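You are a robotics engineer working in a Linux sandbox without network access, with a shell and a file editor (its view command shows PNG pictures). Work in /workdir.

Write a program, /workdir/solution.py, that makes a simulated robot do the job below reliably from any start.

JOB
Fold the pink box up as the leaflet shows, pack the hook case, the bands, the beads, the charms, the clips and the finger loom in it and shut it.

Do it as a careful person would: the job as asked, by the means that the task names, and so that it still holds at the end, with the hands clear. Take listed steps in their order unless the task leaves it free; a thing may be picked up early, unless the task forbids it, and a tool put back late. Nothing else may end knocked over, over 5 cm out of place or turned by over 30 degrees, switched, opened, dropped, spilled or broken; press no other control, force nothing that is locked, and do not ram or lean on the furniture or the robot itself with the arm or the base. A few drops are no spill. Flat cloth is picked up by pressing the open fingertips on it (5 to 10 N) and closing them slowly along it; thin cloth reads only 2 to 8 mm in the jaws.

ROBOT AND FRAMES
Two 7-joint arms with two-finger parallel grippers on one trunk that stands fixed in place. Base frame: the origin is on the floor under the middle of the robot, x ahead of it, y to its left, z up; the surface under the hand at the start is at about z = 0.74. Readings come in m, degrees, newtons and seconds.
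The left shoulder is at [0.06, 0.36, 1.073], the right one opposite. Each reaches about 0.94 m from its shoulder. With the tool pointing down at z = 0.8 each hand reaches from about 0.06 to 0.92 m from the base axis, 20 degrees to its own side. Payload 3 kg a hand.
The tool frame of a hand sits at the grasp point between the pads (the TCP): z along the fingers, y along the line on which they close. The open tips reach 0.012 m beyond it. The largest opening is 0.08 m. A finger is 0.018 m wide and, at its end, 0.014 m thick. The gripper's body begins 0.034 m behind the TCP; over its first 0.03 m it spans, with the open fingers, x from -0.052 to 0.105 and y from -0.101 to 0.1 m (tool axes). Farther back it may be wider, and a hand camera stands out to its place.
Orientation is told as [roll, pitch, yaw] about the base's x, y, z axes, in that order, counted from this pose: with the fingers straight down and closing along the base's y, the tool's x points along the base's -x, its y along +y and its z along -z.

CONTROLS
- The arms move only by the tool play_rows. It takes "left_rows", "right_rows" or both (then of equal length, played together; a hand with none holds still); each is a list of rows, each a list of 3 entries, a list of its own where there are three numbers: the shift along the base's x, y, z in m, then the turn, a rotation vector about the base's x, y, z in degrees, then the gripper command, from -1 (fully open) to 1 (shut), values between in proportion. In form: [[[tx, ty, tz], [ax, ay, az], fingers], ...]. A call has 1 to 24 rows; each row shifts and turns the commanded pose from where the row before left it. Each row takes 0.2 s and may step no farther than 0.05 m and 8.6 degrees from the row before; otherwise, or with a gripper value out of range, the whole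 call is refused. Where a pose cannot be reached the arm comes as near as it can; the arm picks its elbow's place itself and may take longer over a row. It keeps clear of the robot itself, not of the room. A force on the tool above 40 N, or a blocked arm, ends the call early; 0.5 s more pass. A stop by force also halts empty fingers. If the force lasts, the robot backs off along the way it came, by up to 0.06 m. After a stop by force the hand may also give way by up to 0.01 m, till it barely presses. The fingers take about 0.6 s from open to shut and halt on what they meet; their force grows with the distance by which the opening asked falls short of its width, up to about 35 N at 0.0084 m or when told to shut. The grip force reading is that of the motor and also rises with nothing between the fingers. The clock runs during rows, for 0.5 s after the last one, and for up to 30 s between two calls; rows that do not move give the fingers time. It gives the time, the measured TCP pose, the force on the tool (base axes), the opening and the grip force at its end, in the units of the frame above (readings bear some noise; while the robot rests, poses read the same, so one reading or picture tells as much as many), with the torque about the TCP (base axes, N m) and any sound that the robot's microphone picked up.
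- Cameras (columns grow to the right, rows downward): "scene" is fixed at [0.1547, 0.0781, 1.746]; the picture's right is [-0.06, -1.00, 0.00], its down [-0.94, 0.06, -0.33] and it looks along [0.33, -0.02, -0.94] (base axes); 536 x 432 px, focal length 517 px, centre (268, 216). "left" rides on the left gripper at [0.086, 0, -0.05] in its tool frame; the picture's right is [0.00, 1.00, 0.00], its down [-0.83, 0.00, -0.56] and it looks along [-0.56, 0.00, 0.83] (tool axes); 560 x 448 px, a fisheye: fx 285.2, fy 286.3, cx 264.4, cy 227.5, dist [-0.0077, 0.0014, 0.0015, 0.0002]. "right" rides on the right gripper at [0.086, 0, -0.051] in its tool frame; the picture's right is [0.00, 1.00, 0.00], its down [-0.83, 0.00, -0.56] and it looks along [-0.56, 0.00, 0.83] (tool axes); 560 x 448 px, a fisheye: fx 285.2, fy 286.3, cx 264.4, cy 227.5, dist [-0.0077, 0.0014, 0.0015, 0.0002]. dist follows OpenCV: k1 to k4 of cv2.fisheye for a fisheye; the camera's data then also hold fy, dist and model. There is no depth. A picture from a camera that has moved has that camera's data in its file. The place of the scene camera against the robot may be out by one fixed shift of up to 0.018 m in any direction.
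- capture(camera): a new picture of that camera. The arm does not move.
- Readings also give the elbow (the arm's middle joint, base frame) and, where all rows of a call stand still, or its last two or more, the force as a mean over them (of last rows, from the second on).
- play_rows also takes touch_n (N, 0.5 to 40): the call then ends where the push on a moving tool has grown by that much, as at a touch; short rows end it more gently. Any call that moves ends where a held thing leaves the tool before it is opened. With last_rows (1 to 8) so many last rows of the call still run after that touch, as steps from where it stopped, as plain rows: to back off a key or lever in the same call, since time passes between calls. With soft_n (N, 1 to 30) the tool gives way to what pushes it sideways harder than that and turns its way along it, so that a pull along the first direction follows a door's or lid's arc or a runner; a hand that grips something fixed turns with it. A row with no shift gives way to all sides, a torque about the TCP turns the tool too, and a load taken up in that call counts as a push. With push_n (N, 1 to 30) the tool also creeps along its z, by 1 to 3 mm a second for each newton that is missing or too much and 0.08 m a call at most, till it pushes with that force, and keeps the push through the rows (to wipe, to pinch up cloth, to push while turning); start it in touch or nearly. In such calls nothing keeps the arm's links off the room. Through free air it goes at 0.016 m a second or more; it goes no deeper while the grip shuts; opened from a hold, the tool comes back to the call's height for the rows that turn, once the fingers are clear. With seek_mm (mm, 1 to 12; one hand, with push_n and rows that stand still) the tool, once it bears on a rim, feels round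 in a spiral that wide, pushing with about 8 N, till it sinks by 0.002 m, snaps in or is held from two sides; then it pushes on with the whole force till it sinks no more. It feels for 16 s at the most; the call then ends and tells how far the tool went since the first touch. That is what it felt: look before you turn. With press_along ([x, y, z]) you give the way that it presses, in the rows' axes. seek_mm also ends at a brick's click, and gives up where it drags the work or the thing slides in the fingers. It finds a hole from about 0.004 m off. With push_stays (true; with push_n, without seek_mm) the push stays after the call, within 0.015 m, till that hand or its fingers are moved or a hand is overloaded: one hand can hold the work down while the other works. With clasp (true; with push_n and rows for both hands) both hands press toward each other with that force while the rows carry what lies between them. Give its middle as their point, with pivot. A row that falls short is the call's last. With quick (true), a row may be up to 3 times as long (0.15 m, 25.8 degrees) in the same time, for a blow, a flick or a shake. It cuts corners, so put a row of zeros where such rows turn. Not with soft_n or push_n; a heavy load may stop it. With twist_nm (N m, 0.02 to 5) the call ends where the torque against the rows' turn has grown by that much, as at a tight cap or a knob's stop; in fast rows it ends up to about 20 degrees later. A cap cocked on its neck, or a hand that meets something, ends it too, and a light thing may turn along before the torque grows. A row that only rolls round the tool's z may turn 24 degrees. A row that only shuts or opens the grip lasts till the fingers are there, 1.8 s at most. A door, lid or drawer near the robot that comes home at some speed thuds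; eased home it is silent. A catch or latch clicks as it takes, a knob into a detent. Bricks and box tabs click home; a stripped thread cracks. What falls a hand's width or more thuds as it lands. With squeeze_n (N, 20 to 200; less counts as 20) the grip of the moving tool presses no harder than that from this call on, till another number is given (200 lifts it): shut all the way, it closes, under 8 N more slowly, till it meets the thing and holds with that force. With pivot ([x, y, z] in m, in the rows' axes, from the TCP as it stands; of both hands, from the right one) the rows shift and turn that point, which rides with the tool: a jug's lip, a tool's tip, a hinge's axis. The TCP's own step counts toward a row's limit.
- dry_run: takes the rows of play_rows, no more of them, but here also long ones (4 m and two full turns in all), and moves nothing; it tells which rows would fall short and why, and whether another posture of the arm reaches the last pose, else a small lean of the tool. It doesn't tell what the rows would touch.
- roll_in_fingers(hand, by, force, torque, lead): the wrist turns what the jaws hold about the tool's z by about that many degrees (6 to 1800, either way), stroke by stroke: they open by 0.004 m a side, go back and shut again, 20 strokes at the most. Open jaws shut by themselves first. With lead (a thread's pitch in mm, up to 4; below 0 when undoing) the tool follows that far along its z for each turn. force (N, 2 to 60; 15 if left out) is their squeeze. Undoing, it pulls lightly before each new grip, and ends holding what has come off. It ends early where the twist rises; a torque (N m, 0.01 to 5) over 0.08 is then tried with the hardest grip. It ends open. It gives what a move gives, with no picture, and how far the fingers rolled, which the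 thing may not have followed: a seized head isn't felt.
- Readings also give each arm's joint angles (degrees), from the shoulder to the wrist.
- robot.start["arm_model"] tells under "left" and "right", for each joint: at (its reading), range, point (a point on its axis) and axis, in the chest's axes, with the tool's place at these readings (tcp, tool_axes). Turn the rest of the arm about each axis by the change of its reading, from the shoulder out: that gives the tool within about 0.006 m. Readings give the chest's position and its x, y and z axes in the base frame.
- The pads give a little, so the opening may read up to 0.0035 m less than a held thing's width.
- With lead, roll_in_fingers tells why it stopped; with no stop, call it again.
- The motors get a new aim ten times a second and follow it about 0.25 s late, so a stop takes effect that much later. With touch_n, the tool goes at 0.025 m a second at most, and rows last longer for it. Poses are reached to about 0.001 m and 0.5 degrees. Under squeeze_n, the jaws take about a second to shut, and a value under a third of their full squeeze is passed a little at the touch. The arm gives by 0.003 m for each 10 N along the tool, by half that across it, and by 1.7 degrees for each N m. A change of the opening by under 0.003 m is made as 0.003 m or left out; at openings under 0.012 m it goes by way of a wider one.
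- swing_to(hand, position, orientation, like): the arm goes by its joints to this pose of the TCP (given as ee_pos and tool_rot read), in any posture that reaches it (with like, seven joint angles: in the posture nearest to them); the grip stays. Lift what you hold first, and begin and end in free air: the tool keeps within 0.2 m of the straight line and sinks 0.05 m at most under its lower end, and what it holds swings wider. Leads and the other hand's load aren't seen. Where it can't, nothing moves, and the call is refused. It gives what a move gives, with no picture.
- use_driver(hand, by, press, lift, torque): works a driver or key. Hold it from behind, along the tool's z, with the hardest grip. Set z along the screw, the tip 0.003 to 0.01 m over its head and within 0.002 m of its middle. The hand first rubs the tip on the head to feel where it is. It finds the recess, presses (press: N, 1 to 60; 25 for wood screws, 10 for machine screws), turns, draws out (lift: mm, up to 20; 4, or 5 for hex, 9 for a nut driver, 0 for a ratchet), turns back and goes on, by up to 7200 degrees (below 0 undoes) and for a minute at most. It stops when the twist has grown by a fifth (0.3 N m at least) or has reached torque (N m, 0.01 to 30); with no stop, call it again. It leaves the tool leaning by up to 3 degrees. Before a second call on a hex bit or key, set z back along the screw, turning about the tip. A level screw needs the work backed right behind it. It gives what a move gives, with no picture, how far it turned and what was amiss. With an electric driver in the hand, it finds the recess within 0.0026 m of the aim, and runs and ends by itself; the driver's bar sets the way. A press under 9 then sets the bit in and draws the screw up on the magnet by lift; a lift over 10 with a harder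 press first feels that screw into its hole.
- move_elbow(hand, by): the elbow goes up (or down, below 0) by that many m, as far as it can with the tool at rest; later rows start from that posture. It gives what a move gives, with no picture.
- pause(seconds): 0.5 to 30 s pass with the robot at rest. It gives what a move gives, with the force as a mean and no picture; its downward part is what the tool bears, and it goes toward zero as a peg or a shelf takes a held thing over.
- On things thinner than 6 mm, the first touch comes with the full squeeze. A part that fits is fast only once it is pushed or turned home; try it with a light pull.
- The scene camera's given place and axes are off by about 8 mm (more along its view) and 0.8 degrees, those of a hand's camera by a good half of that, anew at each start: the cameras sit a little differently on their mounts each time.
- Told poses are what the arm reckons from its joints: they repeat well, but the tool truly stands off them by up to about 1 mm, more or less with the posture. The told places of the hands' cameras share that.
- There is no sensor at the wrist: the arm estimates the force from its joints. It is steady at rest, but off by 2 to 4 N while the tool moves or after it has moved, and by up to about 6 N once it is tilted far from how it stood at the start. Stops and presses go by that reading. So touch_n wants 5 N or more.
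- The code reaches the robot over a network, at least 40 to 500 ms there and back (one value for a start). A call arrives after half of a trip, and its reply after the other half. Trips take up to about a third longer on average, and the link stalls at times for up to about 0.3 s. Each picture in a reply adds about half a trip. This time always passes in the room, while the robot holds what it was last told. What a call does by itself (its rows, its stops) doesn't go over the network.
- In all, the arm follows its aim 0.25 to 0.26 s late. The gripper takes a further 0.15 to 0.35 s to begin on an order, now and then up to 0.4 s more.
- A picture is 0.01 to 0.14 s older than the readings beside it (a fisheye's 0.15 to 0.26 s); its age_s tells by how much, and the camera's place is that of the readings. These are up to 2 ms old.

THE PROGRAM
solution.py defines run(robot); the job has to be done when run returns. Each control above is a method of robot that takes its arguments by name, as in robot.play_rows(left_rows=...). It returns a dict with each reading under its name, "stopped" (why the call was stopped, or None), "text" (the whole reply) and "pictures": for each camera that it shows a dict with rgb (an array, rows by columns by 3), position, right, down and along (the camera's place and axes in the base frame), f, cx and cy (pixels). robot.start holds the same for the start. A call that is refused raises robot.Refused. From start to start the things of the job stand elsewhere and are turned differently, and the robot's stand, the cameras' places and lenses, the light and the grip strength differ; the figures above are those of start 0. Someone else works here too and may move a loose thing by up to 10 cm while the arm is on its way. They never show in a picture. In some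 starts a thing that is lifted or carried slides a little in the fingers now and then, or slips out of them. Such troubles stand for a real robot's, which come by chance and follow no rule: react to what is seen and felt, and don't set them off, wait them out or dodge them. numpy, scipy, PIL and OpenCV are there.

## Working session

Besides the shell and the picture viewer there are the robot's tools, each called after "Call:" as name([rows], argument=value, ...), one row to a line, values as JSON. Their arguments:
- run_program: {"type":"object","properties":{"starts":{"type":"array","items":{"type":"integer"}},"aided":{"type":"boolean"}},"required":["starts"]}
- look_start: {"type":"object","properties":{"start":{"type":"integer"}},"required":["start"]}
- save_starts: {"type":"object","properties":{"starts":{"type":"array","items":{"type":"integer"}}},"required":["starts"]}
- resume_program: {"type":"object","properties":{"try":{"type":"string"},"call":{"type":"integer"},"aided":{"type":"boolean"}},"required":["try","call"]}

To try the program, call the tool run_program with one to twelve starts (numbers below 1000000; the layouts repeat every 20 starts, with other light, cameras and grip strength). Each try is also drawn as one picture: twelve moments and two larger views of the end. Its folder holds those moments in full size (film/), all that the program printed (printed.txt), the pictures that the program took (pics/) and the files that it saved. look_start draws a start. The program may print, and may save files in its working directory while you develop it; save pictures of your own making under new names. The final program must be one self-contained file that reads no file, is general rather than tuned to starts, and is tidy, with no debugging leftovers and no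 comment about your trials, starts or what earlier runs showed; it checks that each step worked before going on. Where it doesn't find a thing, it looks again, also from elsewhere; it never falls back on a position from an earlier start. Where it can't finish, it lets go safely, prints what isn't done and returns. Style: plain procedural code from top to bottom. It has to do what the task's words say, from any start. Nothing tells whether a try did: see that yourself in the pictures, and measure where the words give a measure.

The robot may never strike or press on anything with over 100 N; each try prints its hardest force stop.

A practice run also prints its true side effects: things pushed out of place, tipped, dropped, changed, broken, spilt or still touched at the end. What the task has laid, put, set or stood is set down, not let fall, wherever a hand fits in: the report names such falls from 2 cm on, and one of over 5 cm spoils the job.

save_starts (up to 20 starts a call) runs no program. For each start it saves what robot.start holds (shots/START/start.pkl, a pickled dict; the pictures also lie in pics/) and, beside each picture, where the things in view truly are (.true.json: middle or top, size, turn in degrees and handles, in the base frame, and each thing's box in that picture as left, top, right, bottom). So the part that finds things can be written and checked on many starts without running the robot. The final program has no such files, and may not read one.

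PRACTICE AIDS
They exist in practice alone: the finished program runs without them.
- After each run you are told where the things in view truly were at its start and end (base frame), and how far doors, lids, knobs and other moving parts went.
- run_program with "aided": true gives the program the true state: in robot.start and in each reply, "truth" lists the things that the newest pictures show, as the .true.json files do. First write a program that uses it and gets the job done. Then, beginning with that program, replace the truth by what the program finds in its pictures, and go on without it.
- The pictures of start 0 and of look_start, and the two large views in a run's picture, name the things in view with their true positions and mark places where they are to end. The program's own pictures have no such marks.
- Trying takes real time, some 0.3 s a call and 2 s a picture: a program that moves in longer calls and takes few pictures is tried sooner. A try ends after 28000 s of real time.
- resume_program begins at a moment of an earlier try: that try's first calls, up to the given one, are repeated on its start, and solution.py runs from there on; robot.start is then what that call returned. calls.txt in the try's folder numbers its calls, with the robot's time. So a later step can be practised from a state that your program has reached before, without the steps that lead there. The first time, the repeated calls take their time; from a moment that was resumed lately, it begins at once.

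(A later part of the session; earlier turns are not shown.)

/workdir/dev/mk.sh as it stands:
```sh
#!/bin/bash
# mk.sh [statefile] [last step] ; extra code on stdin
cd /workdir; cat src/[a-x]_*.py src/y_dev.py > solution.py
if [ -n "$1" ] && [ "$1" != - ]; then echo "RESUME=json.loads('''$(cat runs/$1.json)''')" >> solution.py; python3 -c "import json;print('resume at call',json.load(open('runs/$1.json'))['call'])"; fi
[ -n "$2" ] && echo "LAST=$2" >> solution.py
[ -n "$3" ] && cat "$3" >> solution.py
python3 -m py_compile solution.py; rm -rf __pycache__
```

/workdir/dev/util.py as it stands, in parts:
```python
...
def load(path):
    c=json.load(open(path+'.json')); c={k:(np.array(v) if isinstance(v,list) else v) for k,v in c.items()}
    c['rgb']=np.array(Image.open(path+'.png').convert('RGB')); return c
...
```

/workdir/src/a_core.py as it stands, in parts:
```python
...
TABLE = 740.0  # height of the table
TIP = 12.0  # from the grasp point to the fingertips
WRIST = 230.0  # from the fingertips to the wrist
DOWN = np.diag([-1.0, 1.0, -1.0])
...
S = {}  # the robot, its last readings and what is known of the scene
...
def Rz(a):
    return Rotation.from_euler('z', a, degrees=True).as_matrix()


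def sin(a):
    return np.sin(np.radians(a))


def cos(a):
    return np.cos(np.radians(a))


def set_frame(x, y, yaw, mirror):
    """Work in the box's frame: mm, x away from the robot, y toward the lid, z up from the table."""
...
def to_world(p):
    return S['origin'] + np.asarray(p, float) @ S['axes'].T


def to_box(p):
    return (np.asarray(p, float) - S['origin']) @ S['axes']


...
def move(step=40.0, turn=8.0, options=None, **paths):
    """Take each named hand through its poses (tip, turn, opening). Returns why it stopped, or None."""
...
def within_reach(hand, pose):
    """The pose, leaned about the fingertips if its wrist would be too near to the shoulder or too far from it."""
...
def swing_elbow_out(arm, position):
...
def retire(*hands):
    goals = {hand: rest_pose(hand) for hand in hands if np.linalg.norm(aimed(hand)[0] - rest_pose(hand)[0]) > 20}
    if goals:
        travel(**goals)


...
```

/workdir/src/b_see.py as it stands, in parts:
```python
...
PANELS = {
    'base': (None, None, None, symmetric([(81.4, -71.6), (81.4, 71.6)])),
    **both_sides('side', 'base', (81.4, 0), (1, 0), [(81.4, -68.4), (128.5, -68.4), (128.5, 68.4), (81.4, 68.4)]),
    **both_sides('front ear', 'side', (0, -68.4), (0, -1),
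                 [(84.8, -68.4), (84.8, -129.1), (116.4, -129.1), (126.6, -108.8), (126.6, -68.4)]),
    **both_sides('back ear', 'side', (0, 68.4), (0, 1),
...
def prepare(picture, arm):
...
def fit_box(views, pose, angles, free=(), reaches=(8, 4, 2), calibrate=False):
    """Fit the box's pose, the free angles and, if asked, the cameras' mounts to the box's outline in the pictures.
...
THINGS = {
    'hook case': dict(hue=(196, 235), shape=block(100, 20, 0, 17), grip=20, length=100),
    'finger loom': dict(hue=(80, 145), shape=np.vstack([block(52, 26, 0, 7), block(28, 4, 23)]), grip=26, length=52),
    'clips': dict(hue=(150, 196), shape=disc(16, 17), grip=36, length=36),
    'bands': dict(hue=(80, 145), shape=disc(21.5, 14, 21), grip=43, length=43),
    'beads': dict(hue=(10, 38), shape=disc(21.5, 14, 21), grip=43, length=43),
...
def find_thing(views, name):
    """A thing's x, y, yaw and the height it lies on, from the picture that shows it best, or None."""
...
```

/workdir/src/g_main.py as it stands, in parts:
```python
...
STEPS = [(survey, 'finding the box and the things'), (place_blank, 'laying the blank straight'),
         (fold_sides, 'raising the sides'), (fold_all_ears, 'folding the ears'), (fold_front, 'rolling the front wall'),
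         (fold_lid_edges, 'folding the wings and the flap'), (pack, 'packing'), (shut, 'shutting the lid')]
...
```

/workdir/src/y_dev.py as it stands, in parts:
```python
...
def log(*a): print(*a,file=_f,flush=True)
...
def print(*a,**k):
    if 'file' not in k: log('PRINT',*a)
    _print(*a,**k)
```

```bash
cd /workdir; sed -n '/STEP 6/,$p' runs/093_start407/log.txt | sed -E 's/\[ +/[/g; s/ +/ /g' | tail -n +18 | head -42 | cut -c1-260; python3 - <<'E'
import json
for l in open(f'runs/093_start407/joints.txt'):
    j=json.loads(l)
    if 279<=j['n']<=300: print(j['n'],j['left_ee_pos'],j['left_tool_rot'],j['left_joint angles'])
E
python3 - <<'E'
from PIL import Image
fs=['780_right','783_right','784_left','765_right','769_right','771_right']
o=Image.new('RGB',(3*560,2*448))
for k,f in enumerate(fs): o.paste(Image.open(f'/workdir/runs/092_start408/pics/{f}.png').convert('RGB'),(k%3*560,k//3*448))
o.save('/workdir/view/m.png')
E
```

```text
[276] grip<nudge l[45.3 -4.3 33.3] F[-1 -3 -2] g0 |[0 -1 1] 0 0
[277] nudge<attempt l[44.5 37.3 33.6] F[-1 -3 -2] g0 |[0 -1 1] 0 0
[278] nudge<attempt l[45.3 37.2 8.7] F[-2 -2 0] g0 |[0 -1 1] 0 0
[279] nudge<attempt l[45.5 7.6 8.8] F[0 1 -1] g0 |[0 -1 2] 0 0
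[280] travel<pictures l[-164.1 397.8 114.5] F[1 -1 0] g63 |[0 -1 2] 0 0
[281] cap left |[0 -1 2] 0 0
[281] THING bands err [-0.3 0.8] 0 floor 0
[282] close_on<attempt l[-164.4 398. 29. ] F[-1 -2 1] g63 |[0 -1 2] 0 0
[283] close_on<attempt l[-164.4 398.1 29. ] F[-1 -2 2] g63 ["left hand out of reach, approached as far as the arm can: row 1 (row 1: the arm would meet the robot's body; short by 0.005 m and 2.0 degrees)"] |[0 -1 2] 0 0
[284] attempt<pick l[-164.8 397.9 32.6] F[-2 -1 2] g63 |[0 -1 2] 0 0
[285] travel<pictures l[-163.1 397.6 114.9] F[0 -1 0] g63 |[0 -1 2] 0 0
[286] cap left |[0 -1 2] 0 0
[286] THING bands err [-0.4 0.8] 0 floor 0
[287] close_on<attempt l[-163.3 397.1 29.9] F[1 -3 -1] g63 |[0 -1 2] 0 0
[288] close_on<attempt l[-163.6 397.6 26. ] F[0 -2 -1] g63 ["left hand out of reach, approached as far as the arm can: row 2 (row 2: the arm would meet the robot's body; short by 0.005 m and 2.0 degrees)"] |[0 -1 2] 0 0
[289] attempt<pick l[-163.9 397.1 29.4] F[0 -1 -1] g63 |[0 -1 2] 0 0
[290] travel<pictures l[-163.3 397. 114.8] F[1 -2 2] g63 |[0 -1 2] 0 0
[291] cap left |[0 -1 2] 0 0
[291] THING bands err [-0.3 1. ] 0 floor 0
[292] close_on<attempt l[-163. 397.6 29.3] F[0 -1 0] g63 |[0 -1 2] 0 0
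[293] close_on<attempt l[-163.2 397.6 23.1] F[0 -1 0] g63 ["left hand out of reach, approached as far as the arm can: row 2 (row 2: the arm would meet the robot's body; short by 0.004 m and 1.0 degrees)"] |[0 -1 2] 0 0
[294] attempt<pick l[-163.3 397.7 23.2] F[0 -1 0] g63 ["left hand out of reach, approached as far as the arm can: row 1 (row 1: the arm would meet the robot's body; short by 0.004 m and 0.0 degrees)"] |[0 -1 2] 0 0
[295] travel<pictures l[-163.1 397.4 115.1] F[0 -1 0] g63 |[0 -1 2] 0 0
[296] cap left |[0 -1 2] 0 0
[296] THING bands err [-0.3 0.8] 0 floor 0
[297] travel<draw_clear l[-162.7 396.8 48.7] F[-2 -2 2] g0 |[0 -1 2] 0 0
[298] travel<draw_clear l[-163.2 396.9 28.7] F[0 -1 1] g0 |[0 -1 2] 0 0
[299] draw_clear<attempt l[-162.9 396.6 26. ] F[0 -2 2] g0 ["stopped in row 3 (left hand): the force on the tool changed by as much as was asked; the commanded pose now lies on the row's line, as far along as the tool got"] |[0 -1 2] 0 0
[300] draw_clear<attempt l[-143.9 390.4 23.1] F[0 0 1] g0 |[0 -1 2] 0 0
[301] travel<pictures l[-163.2 398.1 114.9] F[2 -1 1] g63 |[0 -1 2] 0 0
[302] cap left |[0 -1 2] 0 0
[302] THING bands err [0. 1.3] 0 floor 0
[303] close_on<attempt l[-161.4 396.7 29. ] F[0 -2 1] g63 |[0 -1 2] 0 0
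[304] close_on<attempt l[-160.6 396.3 22.4] F[-1 0 0] g63 ["left hand out of reach, approached as far as the arm can: row 2 (row 2: the arm would meet the robot's body; short by 0.003 m and 1.0 degrees)"] |[0 -1 2] 0 0
[305] attempt<pick l[-160.8 396.3 22.5] F[-1 0 0] g63 ["left hand out of reach, approached as far as the arm can: row 1 (row 1: the arm would meet the robot's body; short by 0.004 m and 0.0 degrees)"] |[0 -1 2] 0 0
[306] travel<pictures l[-161. 396.3 115.1] F[0 -1 1] g63 |[0 -1 2] 0 0
[307] cap left |[0 -1 2] 0 0
[307] THING bands err [-0.1 1.2] 0 floor 0
[308] close_on<attempt l[-161. 396.6 29.4] F[0 0 -1] g63 |[0 -1 2] 0 0
[309] close_on<attempt l[-161. 396. 23.7] F[0 -1 0] g63 ["left hand out of reach, approached as far as the arm can: row 2 (row 2: the arm would meet the robot's body; short by 0.004 m and 1.0 degrees)"] |[0 -1 2] 0 0
[310] attempt<pick l[-161. 396. 23.6] F[0 -1 0] g63 ["left hand out of reach, approached as far as the arm can: row 1 (row 1: the arm would meet the robot's body; short by 0.004 m and 0.0 degrees)"] |[0 -1 2] 0 0
[311] travel<pictures l[-161.2 395.7 114.9] F[-1 0 1] g63 |[0 -1 2] 0 0
279 [0.4856, -0.1095, 0.7608] [-0.1, -0.2, 0.2] [-2.9, 66.8, 57.7, 101.0, -69.6, 56.0, 85.3]
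280 [0.2833, 0.2788, 0.8643] [6.9, 34.8, -7.9] [-81.7, 54.4, 90.3, 156.9, -47.2, 82.8, 51.1]
282 [0.2807, 0.2797, 0.7801] [4.3, 21.7, -9.1] [-80.7, 60.7, 73.8, 162.1, -75.7, 70.5, 60.0]
283 [0.2807, 0.2799, 0.7801] [4.2, 21.6, -9.1] [-80.9, 60.7, 73.8, 162.2, -75.8, 70.4, 60.0]
284 [0.2803, 0.2797, 0.7837] [4.2, 21.5, -9.0] [-84.0, 69.6, 74.9, 162.1, -79.4, 79.1, 61.5]
285 [0.2844, 0.2786, 0.8646] [6.9, 35.2, -7.7] [-81.2, 69.4, 88.6, 155.0, -54.4, 93.9, 58.5]
287 [0.2819, 0.2789, 0.781] [4.1, 22.0, -9.2] [-83.1, 69.5, 74.2, 161.4, -79.2, 78.8, 61.3]
288 [0.2814, 0.2794, 0.7772] [3.9, 20.9, -9.2] [-83.4, 69.3, 73.4, 161.9, -81.0, 77.7, 61.6]
289 [0.2811, 0.279, 0.7806] [3.7, 20.9, -9.3] [-87.6, 81.6, 73.9, 161.9, -85.5, 89.6, 62.6]
290 [0.2842, 0.278, 0.8646] [7.0, 34.9, -7.6] [-81.2, 81.2, 88.1, 154.2, -59.5, 102.9, 63.9]
292 [0.2822, 0.2794, 0.7804] [3.6, 21.9, -9.4] [-87.0, 81.7, 73.9, 161.1, -84.5, 90.0, 62.2]
293 [0.2816, 0.2796, 0.7744] [3.3, 20.0, -9.4] [-88.0, 81.4, 72.6, 162.1, -87.5, 88.3, 62.3]
294 [0.2815, 0.2797, 0.7745] [3.3, 20.0, -9.4] [-88.0, 81.4, 72.6, 162.1, -87.4, 88.4, 62.3]
295 [0.2844, 0.2783, 0.8648] [7.2, 35.1, -7.5] [-81.0, 81.1, 88.0, 153.9, -59.3, 103.0, 63.9]
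297 [0.2837, 0.2781, 0.7992] [10.9, 27.2, 2.3] [-82.0, 79.5, 77.5, 157.2, -74.1, 93.2, 72.2]
298 [0.2819, 0.2786, 0.7798] [8.0, 20.3, 1.3] [-85.8, 78.8, 74.0, 161.3, -84.0, 87.5, 72.6]
299 [0.2822, 0.2783, 0.7771] [8.0, 20.3, 1.3] [-85.8, 79.6, 73.4, 161.1, -84.7, 87.9, 72.7]
300 [0.3012, 0.2721, 0.7742] [8.0, 20.4, 1.3] [-82.2, 80.1, 73.5, 157.6, -83.8, 87.7, 72.7]
```

View /workdir/view/m.png

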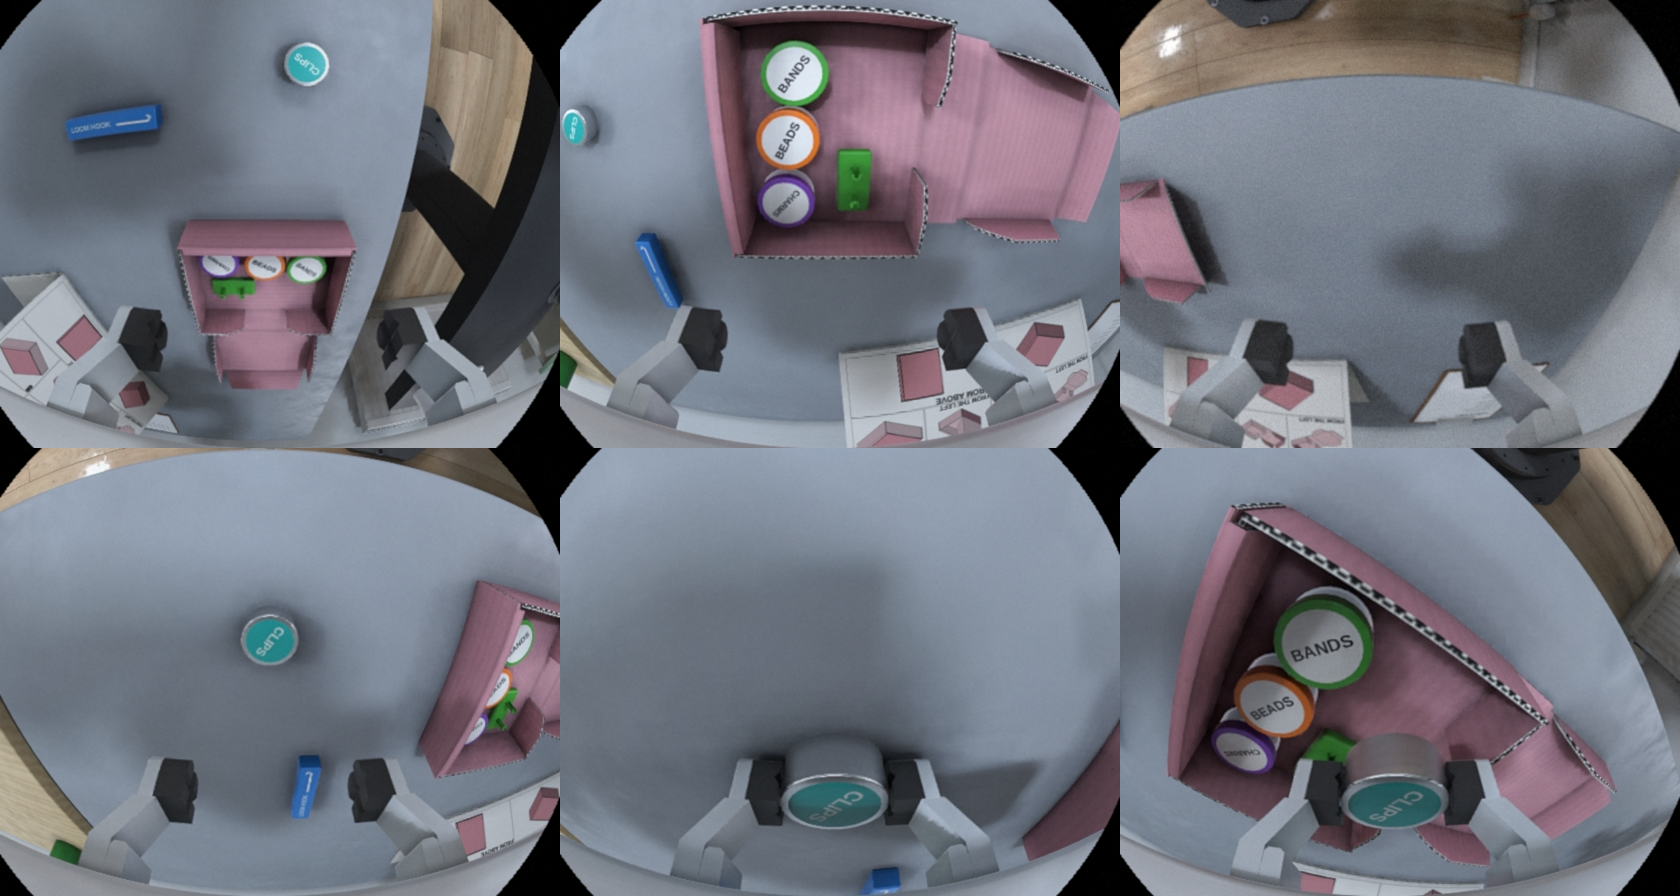

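```bash
cd /workdir; ls runs/092_start408/pics | grep png | sed -n '55,100p' | tr '\n' ' '; cat > dev/x_reach.py <<'E'
def probe():
    set_frame(420,0,0,1)
    swing_elbow_out('left', [0.5, 0.2, 0.98]); swing_elbow_out('right', [0.5, -0.2, 0.98])
    retire('front','lid')
    arm='right'
    for bearing in (0,20,40):
      for turn in (bearing,-45,90):
        line=f'b{bearing} t{turn}: '
        for d in (215,235,255,275):
            tip=to_box([60+d*cos(bearing),-360+d*sin(bearing),TABLE+115])
            if to_world(tip)[0]<240: continue
            move(front=[within_reach('front',(tip,Rz(turn),60))])
            line+=f' | d{d}:'
            for z in (5,25,45):
                for w in range(275,400,12):
                    if w<d: continue
                    away=np.array([cos(bearing),sin(bearing),0])
                    tilt=Rotation.from_rotvec(np.cross([0,0,1],away)*(w-d)/WRIST).as_matrix()@Rz(turn)
                    axes=tilt@DOWN; tcp=to_world([*tip[:2],z])-TIP*axes[:,2]
                    sh=tcp-S['aim'][arm][0]; spin=Rotation.from_matrix(axes@S['aim'][arm][1].T).as_rotvec(degrees=True)
                    if 'every row' in S['robot'].dry_run(right_rows=[[(sh/1000).tolist(),spin.tolist(),0]])['text']: break
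                line+=f' {w}'
        log('R',line)
STEPS[:]=[(probe,'x')]
E
dev/mk.sh - 0 dev/x_reach.py
```

```text
317_right.png 318_left.png 341_right.png 342_left.png 361_right.png 362_left.png 365_left.png 369_left.png 371_left.png 382_left.png 386_left.png 388_left.png 399_left.png 403_left.png 405_left.png 416_right.png 421_right.png 424_right.png 428_right.png 430_right.png 436_right.png 440_right.png 442_right.png 454_right.png 455_left.png 457_right.png 458_left.png 460_right.png 464_right.png 466_right.png 476_right.png 477_left.png 479_right.png 480_left.png 482_right.png 486_right.png 488_right.png 497_right.png 498_left.png 500_right.png 501_left.png 504_right.png 508_right.png 510_right.png 519_right.png 520_left.png 
```

Call:
run_program(starts=[19], aided=true)

```text
start 19: the program ran to its end; ended at 94 s after 194 calls; force stops 0; side effects: none; picture: runs/094_start19/film.png
truly, at the start (base frame, m): pink box middle [0.39, 0.061, 0.741], turned 26.0 degrees; hook case middle [0.449, -0.225, 0.748], turned -139.0 degrees; pink box inside top [0.389, 0.063, 0.743], turned 26.0 degrees; bands middle [0.353, 0.449, 0.75], turned -5.0 degrees; beads middle [0.537, 0.49, 0.75], turned -65.0 degrees; charms middle [0.525, 0.392, 0.75], turned 128.0 degrees; clips middle [0.292, -0.154, 0.748], turned 4.0 degrees; finger loom middle [0.314, -0.269, 0.751], turned 134.0 degrees; leaflet middle [0.685, 0.032, 0.873], turned -105.0 degrees; pink box right lid wing middle [0.394, 0.272, 0.741], turned to 0.0 degrees (shut 90.0, open 0.0); pink box right back ear middle [0.443, 0.192, 0.741], turned to 0.0 degrees (shut 90.0, open 0.0); pink box inner wall middle [0.454, -0.073, 0.741], turned to 0.0 degrees (shut 90.0,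 open 0.0); pink box wall top middle [0.443, -0.049, 0.741], turned to -0.0 degrees (shut 90.0, open 0.0); pink box right front ear middle [0.527, 0.019, 0.741], turned to -0.0 degrees (shut 90.0, open 0.0); pink box lid middle [0.31, 0.228, 0.741], turned to -0.0 degrees (shut 90.0, open 0.0); pink box lid flap middle [0.273, 0.305, 0.741], turned to 0.0 degrees (shut 90.0, open 0.0)
truly, at the end (base frame, m): pink box middle [0.39, 0.061, 0.741], turned 26.0 degrees; hook case middle [0.449, -0.225, 0.748], turned -139.0 degrees; pink box inside top [0.389, 0.063, 0.743], turned 26.0 degrees; bands middle [0.353, 0.449, 0.75], turned -5.0 degrees; beads middle [0.537, 0.49, 0.75], turned -65.0 degrees; charms middle [0.525, 0.392, 0.75], turned 128.0 degrees; clips middle [0.292, -0.154, 0.748], turned 4.0 degrees; finger loom middle [0.314, -0.269, 0.751], turned 134.0 degrees; pink box right lid wing middle [0.394, 0.272, 0.741], turned to 0.0 degrees (shut 90.0, open 0.0); pink box right back ear middle [0.443, 0.192, 0.741], turned to 0.0 degrees (shut 90.0, open 0.0); pink box lid flap middle [0.273, 0.305, 0.741], turned to 0.0 degrees (shut 90.0, open 0.0); pink box lid middle [0.31, 0.228, 0.741], turned to -0.0 degrees (shut 90.0, open 0.0); pink box back wall middle [0.349, 0.147, 0.741], turned to -0.0 degrees (shut 90.0, open 0.0); pink box right side middle [0.485, 0.107, 0.741], turned to -0.0 degrees (shut 90.0, open 0.0); pink box left lid wing middle [0.223, 0.19, 0.741], turned to 0.0 degrees (shut 90.0, open 0.0); pink box inner wall middle [0.454, -0.073, 0.741], turned to 0.0 degrees (shut 90.0, open 0.0)
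truly, parts that move: pink box right lid wing turns from 90 (shut) to 0 (open) degrees: 0 at the start, 0 to 0 on the way, 0 at the end; pink box right back ear turns from 90 (shut) to 0 (open) degrees: 0 at the start, 0 to 0 on the way, 0 at the end; pink box inner wall turns from 90 (shut) to 0 (open) degrees: 0 at the start, 0 to 0 on the way, 0 at the end; pink box wall top turns from 90 (shut) to 0 (open) degrees: -0 at the start, -0 to -0 on the way, -0 at the end; pink box right front ear turns from 90 (shut) to 0 (open) degrees: -0 at the start, -0 to -0 on the way, -0 at the end; pink box lid turns from 90 (shut) to 0 (open) degrees: -0 at the start, -0 to -0 on the way, -0 at the end; pink box lid flap turns from 90 (shut) to 0 (open) degrees: 0 at the start, 0 to 0 on the way, 0 at the end; pink box right side turns from 90 (shut) to 0 (open) degrees: -0 at the start, -0 to -0 on the way, -0 at the end
The box is folded, packed and shut.
```

```bash
cd /workdir; grep "^R " runs/094_start19/log.txt; python3 - <<'E'
from PIL import Image
fs=['369_left','371_left','386_left','388_left','405_left','430_right']
o=Image.new('RGB',(3*460,2*368))
for k,f in enumerate(fs): o.paste(Image.open(f'/workdir/runs/092_start408/pics/{f}.png').convert('RGB').resize((460,368)),(k%3*460,k//3*368))
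o.save('/workdir/view/m.png')
E
sed -n '/STEP 6/,$p' runs/093_start408/log.txt | grep -E "PACKED|INHAND|MOVED|SHIFTED|PRINT|nudge<" | cut -c1-150 | head -40
```

```text
R b0 t0:  | d215: 275 275 299 | d235: 275 275 299 | d255: 275 275 299 | d275: 275 275 287
R b0 t-45:  | d215: 275 275 299 | d235: 275 275 299 | d255: 275 275 299 | d275: 275 275 287
R b0 t90:  | d215: 275 275 299 | d235: 275 275 299 | d255: 275 275 299 | d275: 275 275 287
R b20 t20:  | d215: 275 275 299 | d235: 275 275 287 | d255: 275 275 299 | d275: 275 275 287
R b20 t-45:  | d215: 275 275 299 | d235: 275 275 299 | d255: 275 275 299 | d275: 275 275 287
R b20 t90:  | d215: 275 287 299 | d235: 275 275 299 | d255: 275 275 299 | d275: 275 275 287
R b40 t40:  | d235: 275 275 299 | d255: 275 275 299 | d275: 275 275 287
R b40 t-45:  | d235: 275 275 299 | d255: 275 275 299 | d275: 275 275 287
R b40 t90:  | d235: 275 275 299 | d255: 275 275 299 | d275: 275 275 287
INHAND charms -2 -298
INHAND charms -2 -326
[342] nudge<attempt l[47.  36.8 34.2] F[ 0 -1 -1] g0    |[-1 -1  1] -0 0
[343] nudge<attempt l[47.5 36.8  9.5] F[ 0 -1  0] g0    |[-1 -1  1] -0 0
[344] nudge<attempt l[47.8  7.1  9.4] F[1 0 1] g0    |[-1 -1  2] -0 0
[352] THING bands err [ 0.2 -1.1] 0 floor 0 SHIFTED [50.6 50.3]
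INHAND bands -2 -528
INHAND bands -2 -703
[366] nudge<attempt l[-45.8  37.9  35. ] F[0 0 0] g0    |[-1 -1  2] -0 0
[367] nudge<attempt l[-45.5  37.8   9.8] F[0 1 0] g0    |[-1 -1  2] -0 0
[368] nudge<attempt l[-45.5   7.7  10. ] F[-1  0  0] g0    |[-1 -1  2] -0 0
INHAND beads -2 77
INHAND beads -2 -64
[382] nudge<attempt l[ 0.  37.2 35.2] F[1 0 0] g0    |[-1 -1  2] -0 0
[383] nudge<attempt l[ 0.2 37.  10.8] F[1 1 0] g0    |[-1 -1  2] -0 0
[384] nudge<attempt l[ 0.7  7.3 10.3] F[ 1 -1  0] g0    |[-1 -1  2] -0 0
INHAND finger loom 4 5293
INHAND finger loom 4 4943
INHAND clips 2 3057
INHAND clips 4 3171
INHAND hook case 0 12388
INHAND hook case 2 11723
PACKED charms True [ 48.4 -31.9   3. ] 156 True
PACKED bands True [-43.9 -30.    3. ] 41 True
PACKED beads True [  1.1 -30.4   3. ] 121 True
PACKED finger loom True [39.1 18.4  3. ] -1 True
PACKED clips True [-39.2  14.2   3. ] 106 True
PACKED hook case True [ 8.5 46.   3. ] 179 True
PRINT The box is folded, packed and shut.
```

View /workdir/view/m.png

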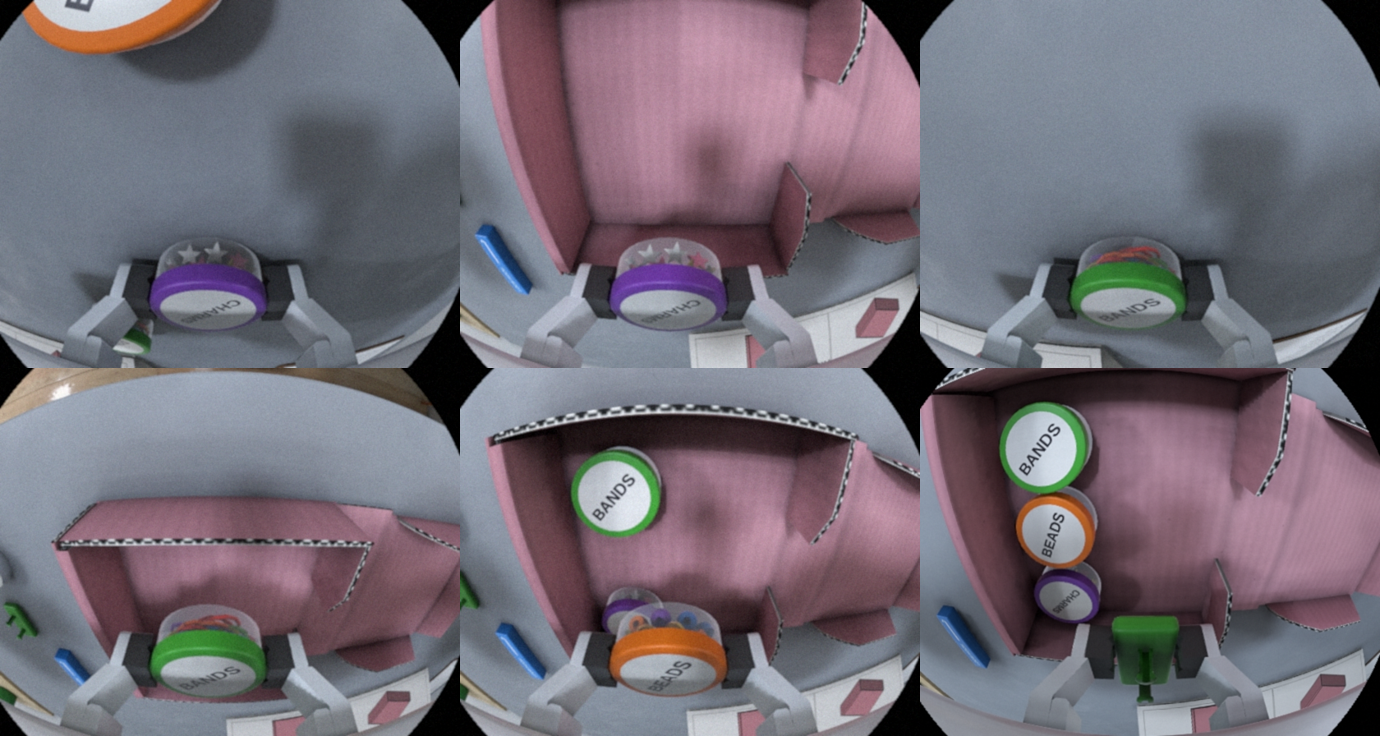

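```bash
cd /workdir; cat > dev/tray.py <<'E'
import sys,json,glob,numpy as np
from PIL import Image
exec(open('src/a_core.py').read()+''.join(l for l in open('src/b_see.py') if '#DEV' not in l))
np.set_printoptions(precision=1,suppress=True)
d=sys.argv[1]; pose=np.array(eval(sys.argv[2]),float)
S.update(mount={'left':np.zeros(6),'right':np.zeros(6)},packed=list(THINGS),edge=(200,0),things={})
S['angles']={n:90 for n in PANELS if n not in('base','back wall','lid','flap')}|{'flap':44}
for f in sys.argv[3:]:
    pic=json.load(open(f'{d}/pics/{f}.json')); pic['rgb']=np.array(Image.open(f'{d}/pics/{f}.png').convert('RGB'))
    v=prepare(pic,f.split('_')[1]); set_frame(*pose,1)
    p,_,sh=fit_box([v],pose,S['angles'],reaches=(12,6,3))
    print(f,p,round(sh,2),{n:to_box([*find_thing([v],n)[:2],0])[:2] for n in THINGS if find_thing([v],n) is not None})
E
python3 dev/tray.py runs/092_start408 "[535,-114,-1]" 405_left 430_right 442_right 457_right 783_right
grep -h -E "^PACKED" runs/08[0-9]*/log.txt | sed 's/\[/ /; s/\]/ /; s/finger loom/loom/; s/hook case/hook/' | awk '{n[$2]++; x[$2]+=$4; y[$2]+=$5; xx[$2]+=$4*$4; yy[$2]+=$5*$5; if(!($2 in ymax)||$5>ymax[$2])ymax[$2]=$5; if(!($2 in ymin)||$5<ymin[$2])ymin[$2]=$5;if(!($2 in xmax)||$4>xmax[$2])xmax[$2]=$4; if(!($2 in xmin)||$4<xmin[$2])xmin[$2]=$4} END{for(k in n) printf "%s n=%d x %.1f±%.1f [%.1f %.1f] y %.1f±%.1f [%.1f %.1f]\n",k,n[k],x[k]/n[k],sqrt(xx[k]/n[k]-(x[k]/n[k])^2),xmin[k],xmax[k],y[k]/n[k],sqrt(yy[k]/n[k]-(y[k]/n[k])^2),ymin[k],ymax[k]}'
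```

```text
405_left [ 532.2 -104.6   -2. ] 0.14 {'bands': array([-45.5, -34.9])}
430_right [ 528.3 -114.2   -1.6] 0.43 {'bands': array([-48.5, -26.4]), 'beads': array([ -2.8, -26.3])}
442_right [ 529.5 -116.8   -1. ] 0.82 {'bands': array([-47.9, -28.8]), 'beads': array([ -3.3, -29.9])}
457_right [ 532.5 -112.7   -0.7] 0.62 {'finger loom': array([36. , 22.8]), 'clips': array([ -39. , -207.2]), 'bands': array([-48.4, -24.8]), 'beads': array([ -2.6, -26.1]), 'charms': array([ 48. , -30.3])}
783_right [ 532.2 -112.4   -0.7] 0.63 {'finger loom': array([35.8, 22.9]), 'clips': array([ -33.8, -226. ]), 'bands': array([-48.7, -19.8]), 'beads': array([ -2.4, -25.8]), 'charms': array([ 47.7, -30.1])}
loom n=36 x 38.8±0.8 [36.7 40.2] y 20.1±1.0 [17.9 21.9]
beads n=36 x 0.9±1.5 [-3.7 3.7] y -31.2±1.7 [-35.0 -27.8]
bands n=36 x -46.0±1.3 [-48.5 -43.8] y -31.4±1.7 [-35.0 -28.6]
hook n=32 x 8.3±0.9 [5.4 10.1] y 48.5±1.0 [46.9 51.0]
clips n=33 x -39.7±0.6 [-41.4 -38.5] y 17.2±0.9 [14.6 18.9]
charms n=37 x 47.0±1.3 [43.7 49.7] y -32.5±1.3 [-34.5 -29.3]
```

```bash
cd /workdir; ls; wc -l src/*; cat src/e_pack.py
```

```text
dev
pics
runs
shots
solution.py
src
start0
view
  240 src/a_core.py
  493 src/b_see.py
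  304 src/c_fold.py
  312 src/e_pack.py
  174 src/f_shut.py
   35 src/g_main.py
   63 src/y_dev.py
 1621 total


# ---------------------------------------------------------------- moving the things and the blank

# name: its spot in the tray, the hand's turn there, how far from its middle it is held
PACKING = {'charms': ((46.5, -5), 0, 0), 'bands': ((-46.5, -5), 0, 0), 'beads': ((0, -5), 0, 0),
           'finger loom': ((39, 20), 0, -13), 'clips': ((-40, 17), 35, 0), 'hook case': ((8, 48), 0, -12)}
JAR_ROW = -31.0
HOLD = 4.5


def thing_pose(name):
    """A thing's middle and turn in the box's frame."""
    x, y, yaw, floor = S['things'][name]
    return to_box([x, y, TABLE + floor]), S['mirror'] * (yaw - S['yaw'])


def footprint(name):
    thing, (middle, turn) = THINGS[name], thing_pose(name)
    if thing['length'] == thing['grip']:
        return middle + disc(thing['grip'] / 2, 0)[::3]
    return middle + np.array([[x, y * thing['grip'] / 2, 0] for y in (-1, 1)
                              for x in np.linspace(-0.5, 0.5, 5) * thing['length']]) @ Rz(turn).T


def room(points, obstacles):
    """The least distance from any of the points to the convex hull of any obstacle; below 0 inside one."""
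    hulls = [cv2.convexHull(np.float32(obstacle)[:, :2].copy()) for obstacle in obstacles]
    return min([-cv2.pointPolygonTest(hull, (float(p[0]), float(p[1])), True) for hull in hulls for p in points] + [999])


def leaflet_ground(back):
    """The ground that the leaflet covers, from that far behind its foot."""
    along = (S['leaflet'][1] - S['leaflet'][0]) / 420
    return to_box([[*(end + depth * along[::-1] * [1, -1]), TABLE] for end in S['leaflet'] for depth in (back, 200)])


def neighbours(name):
    """The ground taken by the other things and by the panels that stand."""
    placed = placings(S['pose'], S['angles'])
    standing = [to_box((RIMS[each][0][:, None] + [[0, 0, -1.5], [0, 0, 1.5]]).reshape(-1, 3) @ turn.T + shift)
                for each, (turn, shift) in placed.items() if turn[2, 2] < cos(30)]
    return [footprint(each) for each in S['things'] if each != name] + standing


def nearest_hand(name):
    return 'lid' if (S['things'][name][1] > 0) == (S['mirror'] > 0) else 'front'


def needs_lean(name):
    """Whether a thing lies where no hand can take it from straight above."""
    return within_reach(nearest_hand(name), (thing_pose(name)[0], np.eye(3), 0))[1][2, 2] < cos(3)


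def plan_grip(hand, name, offset):
    """The upright pose in which to take a thing, turned so that fingers and hand have the most room, and the fingers' room."""
    thing, (middle, turn) = THINGS[name], thing_pose(name)
    out = 1 if hand == 'front' else -1
    if thing['length'] > thing['grip']:
        turns = [out * ((out * turn + 60) % 180 - 60)]
    elif needs_lean(name):
        turns = np.degrees(np.arctan2(*from_shoulder(hand, middle)[1::-1])) + np.array([-10, 0, 10])
    else:
        turns = out * np.arange(-45, 106, 15)
    body = np.array([[x, y, 0] for x in (-35, 52) for y in (-101, -50, 0, 50, 101)] + [[-105, -20, 0], [-105, 20, 0]])
    others, plans = neighbours(name), []
    for turn in turns:
        for spare in (20, 12, 7):
            gap, tip = thing['grip'] + spare, middle + Rz(turn) @ [offset, 0, 0]
            tilt = within_reach(hand, (tip, Rz(turn), gap))[1]
            height = max(HOLD, np.abs(tilt[2, :2]) @ [9, gap / 2 + 14])
            fingers = np.array([[x, side * (gap / 2 + y), 0] for x in (-9, 0, 9) for y in (0, 4, 8, 12, 15) for side in (-1, 1)])
            free = room(tip + fingers @ Rz(turn).T, others)
            to_leaflet = room(tip + body @ Rz(turn).T, [leaflet_ground(22)])
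            worth = min(free, 6) + min(to_leaflet, 15) + spare / 10 - 1.5 * height - abs(turn) / 100
            plans.append((worth, (tip + [0, 0, height], Rz(turn), gap), free))
    return max(plans, key=lambda plan: plan[0])[1:]


def draw_clear(hand, name):
    """Draw a thing out of a tight place, with the shut fingers on its top; a narrow one lengthwise, lest it tip."""
    thing, others, (middle, turn) = THINGS[name], neighbours(name), thing_pose(name)
    ways = [Rz(turn) @ way for way in disc(20, 0) if abs(way[1]) < 13 or thing['length'] == thing['grip']]
    ways = [way for way in ways if on_table(to_world(middle + way), 50) or way[0] > 5]
    way = max(ways, key=lambda way: sum(min(room(footprint(name) + part * way, others), 25) for part in (0.3, 0.6, 1))
              + min(np.linalg.norm(from_shoulder(hand, middle + way)), 315))
    top = within_reach(hand, (middle + [0, 0, thing['shape'][:, 2].max() + 8], np.eye(3), 0))
    travel(**{hand: top})
    move(step=2, options=dict(touch_n=6), **{hand: [shifted(top, [0, 0, -14])]})
    pressing = shifted(aimed(hand), [0, 0, -3])
    move(step=3, **{hand: [pressing, shifted(pressing, way)]})


def off_centre(hand, name, upright, seat):
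    """How far the fingertips are from their seat on the held thing, along their width; 0 where it shows too poorly."""
    view = photograph(S['arm'][hand])
    worth = np.full(view['pink'].shape, -1, np.int32)
    cv2.drawContours(worth, colour_outlines(view, name, 0.3), -1, 1, cv2.FILLED)
    shifts, scores = np.arange(-30, 31, 2), []
    for shift in shifts:
        body = where(hand)[0] + (THINGS[name]['shape'] - seat + [shift, 0, 0]) @ upright.T
        cover = np.zeros(worth.shape, np.uint8)
        cv2.fillConvexPoly(cover, cv2.convexHull(np.int32(project(view, to_world(body)))), 1)
        scores.append(np.sum(worth * cover))
    log('INHAND', name, shifts[np.argmax(scores)], max(scores))  #DEV
    return shifts[np.argmax(scores)] if max(scores) > 500 else 0


def close_on(hand, pose):
    """Go down round a thing and shut the jaws, unless the fingers land on something."""
    move(**{hand: [within_reach(hand, shifted(pose, [0, 0, z])) for z in (45, 25)]})
    move(step=5, turn=3, options=dict(touch_n=10), **{hand: [within_reach(hand, pose)]})
    if where(hand)[0][2] < pose[0][2] + 2.5:
        grip(hand, 0, dict(squeeze_n=25))


def pick(name, offset):
    """Look at a thing from close by and grip it.

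    Returns the hand, its axes if it were upright, the fingertips' seat on the thing and how far from it they seem."""
    misses = 0
    for _ in tries(f'the {name} cannot be picked up', 12):
        hand, expected = nearest_hand(name), S['things'][name]
        retire(other(hand))
        views = pictures(**{hand: raised(plan_grip(hand, name, offset)[0], 115)})
        if find_thing(views, name) is None:
            search_for(name)
            continue
        note_things(views)
        seen_thing(name, expected)  #DEV
        if np.linalg.norm(S['things'][name][:2] - expected[:2]) > 30:
            continue
        pose, free = plan_grip(hand, name, offset)
        if free < -1 or misses % 4 == 3:
            attempt(draw_clear, hand, name)
            misses += 1
            continue
        attempt(close_on, hand, pose)
        if abs(opening(hand) - THINGS[name]['grip'] + 1) < 3:
            seat = (pose[0] - thing_pose(name)[0]) @ pose[1]
            off = off_centre(hand, name, pose[1], seat)
            if abs(off) < 7 + 2 * misses:
                S['holding'] = hand
                return hand, pose[1], seat, off
        attempt(move, **{hand: [(aimed(hand)[0] + [0, 0, 4 * needs_lean(name)], aimed(hand)[1], pose[2])]})
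        misses += 1


def still_held(name):
    if S['holding'] and opening(S['holding']) < THINGS[name]['grip'] - 8:
        S['holding'] = None
    return S['holding'] is not None


def lift_to(hand, pose):
    travel(z=68, **{hand: raised(pose, 68)})


def lower(hand, pose):
    """Bring the held thing straight down to that pose, or until it meets something."""
    if not move(step=20, **{hand: [shifted(pose, [0, 0, 26])]}):
        move(step=5, options=dict(touch_n=10), **{hand: [pose]})


def release(hand):
    grip(hand, opening(hand) + 7)
    move(step=15, **{hand: [shifted(aimed(hand), [0, 0, 26])]})
    S['holding'] = None


def carry(name, spot, turn, offset, floor):
    """Take a thing to a spot and set it down; put it back if it has slid or does not get down there.

    Returns the hand if the thing lies on the spot."""
    hand, upright, seat, off = pick(name, offset)
    home = aimed(hand)
    goal = np.array([*spot, floor + 0.3]) + Rz(turn) @ seat, Rz(turn) @ upright.T @ home[1], 0
    attempt(lift_to, hand, goal)
    if still_held(name) and abs(off_centre(hand, name, Rz(turn), seat) - off) < 9:
        attempt(lower, hand, goal)
    if still_held(name) and np.linalg.norm(where(hand)[0] - goal[0]) < 6:
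        release(hand)
        S['things'][name] = np.array([*to_world([*spot, 0])[:2], S['yaw'] + S['mirror'] * turn, floor])
        return hand
    for action in (lift_to, lower):
        if still_held(name):
            action(hand, home)
    if still_held(name):
        release(hand)
    else:
        print(f'The {name} slipped out of the fingers.')
        S['things'][name][:2] = measured(S['arm'][hand])[0][:2]
    return None


def blank_ground(pose, margin):
    """The ground that the blank covers at that pose, with a margin."""
    front = [(83, -74)] if 'inner wall' in S['angles'] else [(77, -174), (129, -129), (129, 122)]
    corners = np.array([[x, y, 0] for x, y in symmetric(front + [(116, 166), (116, 229), (61, 290)])])
    corners = (corners[:, None] + disc(margin, 0)[::4]).reshape(-1, 3)
    return to_box(corners @ (Rz(pose[2]) @ S['flip']).T + [*pose[:2], TABLE])


def park(name, keep_free):
    """Move a thing to the nearest bare spot off the ground that is to be kept free."""
    start, radius, spots = thing_pose(name)[0], THINGS[name]['length'] / 2, []
    others = neighbours(name)
    for x in range(260, 760, 20):
        for y in range(-520, 621, 20):
            spot = to_box([x, y, TABLE])
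            if (on_table((x, y), radius + 25) and 380 < np.hypot(x - 60, abs(y) - 360) < 680 and y * S['things'][name][1] > 0
                    and room([spot], keep_free) > radius + 12 and room([spot], others) > radius + 30
                    and room([spot], [leaflet_ground(0)]) > 115):
                busy = S['clutter'][int((x - PLAN[0, 0, 0]) / GRID), int((y - PLAN[0, 0, 1]) / GRID)]
                spots.append((np.linalg.norm(spot - start) + 2000 * busy, tuple(spot[:2])))
    if not spots:
        raise Trouble(f'there is no room to put the {name} aside')
    carry(name, min(spots)[1], 0, 0, 0)


def clear_way(goal=None):
    """Put aside whatever lies where the blank is, where it is to go, or where the fingers need room. Tells if any did."""
    for again in tries('the table round the blank cannot be cleared', 10):
        last = S['pose'] if goal is None else goal
        keep_free = [np.vstack([blank_ground(S['pose'], 20), blank_ground(last, 45)]) if goal is not None else blank_ground(last, 28)]
        in_the_way = [name for name in S['things'] if name not in S['packed'] and room(footprint(name), keep_free) < 0]
        if not in_the_way:
            if again and goal is None:
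                look()
            return again > 0
        park(max(in_the_way, key=lambda name: room(footprint(name), neighbours(name))), keep_free)


def slide_blank(goal):
    """Press on both ends of the blank and take it to that pose."""
    for hand, y, turn in (('front', -110, 45), ('lid', 170, -45)):
        hold_down(hand, 30, y, within_reach(hand, over(30, y, 50, turn))[1], 9, 0)
    paths = {hand: [] for hand in S['arm']}
    for part in np.linspace(0, 1, 5)[1:]:
        x, y, yaw = S['pose'] + part * (goal - S['pose'])
        for hand, path in paths.items():
            (tip, tilt, gap), turn = aimed(hand), Rz(S['mirror'] * (yaw - S['yaw']))
            path.append((to_box([x, y, TABLE]) + turn @ tip, turn @ tilt, gap))
    move(step=4.5, turn=1.2, **paths)
    S['pose'] = goal.copy()
    move(step=4, **{hand: [raised(aimed(hand), 12)] for hand in paths})
    set_frame(*goal, S['mirror'])


def place_blank():
    """Bring the blank square to the robot, where both hands reach all round it, and sight the cameras in on it."""
    for _ in tries('the blank cannot be slid into place', 6):
        set_frame(*S['place'], S['mirror'])
        clear_way(S['place'])
        set_frame(*S['pose'], S['mirror'])
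        views = look()
        if np.all(np.abs(S['pose'] - S['place']) < [10, 15, 3.5]):
            break
        attempt(slide_blank, S['place'])
    views += pictures(front=over(-10, -70, 150, 45), lid=over(-10, 190, 150, -45))
    views += pictures(front=over(-30, -70, 170, 0), lid=over(-30, 190, 170, 0))
    S['pose'] = fit_box(views, S['pose'], S['angles'], reaches=(6, 3, 2), calibrate=True)[0]
    set_frame(*S['pose'], S['mirror'])


# ---------------------------------------------------------------- packing

def nudge(hand, name):
    """Push a jar toward the front wall with the shut fingers."""
    x, y = PACKING[name][0]
    high = np.array([x, y + 42, 34.0]), np.eye(3), 0
    grip(hand, 0)
    move(step=14, **{hand: [high]})
    move(step=7, options=dict(touch_n=10), **{hand: [raised(high, 9)]})
    move(step=6, **{hand: [(np.array([x, JAR_ROW + back, 9]), np.eye(3), 0) for back in (33.5, 38)]})
    S['things'][name][:2] = to_world([x, JAR_ROW, 0])[:2]


def well_packed(name):
    """Whether a thing lies where the wings and the flap will pass it, and leaves the others their room."""
    points, (spot, _, _) = footprint(name), PACKING[name]
    resting = spot[0], JAR_ROW if THINGS[name]['grip'] > 40 else spot[1]
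    inside = np.abs(points[:, 0]).max() < 75 and points[:, 1].min() > -59 and points[:, 1].max() < 68
    return inside and (len(S['packed']) == len(PACKING) or np.linalg.norm(thing_pose(name)[0][:2] - resting) < 12)


def check_packing():
    """Look into the tray. What does not lie well there counts as not packed."""
    views = look() + pictures(front=over(26, 0, 150, 0), lid=rest_pose('lid'))[:1]
    note_things(views)
    for name in S['packed']:
        if find_thing(views, name) is None:
            attempt(search_for, name)
        log('PACKED', name, find_thing(views, name) is not None, thing_pose(name)[0], round(thing_pose(name)[1]), well_packed(name))  #DEV
    S['packed'] = [name for name in S['packed'] if well_packed(name)]


def pack():
    for _ in tries('the things are not all in the box', 20):
        name = next(name for name in PACKING if name not in S['packed'])
        if needs_lean(name) and S['things'][name][3] == 0:
            park(name, [blank_ground(S['pose'], 28)])
            continue
        hand = carry(name, *PACKING[name], 3)
        if hand:
            S['packed'].append(name)
            if THINGS[name]['grip'] > 40:
                attempt(nudge, hand, name)
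        if not hand or len(S['packed']) == len(PACKING):
            check_packing()
        if len(S['packed']) == len(PACKING):
            return
```

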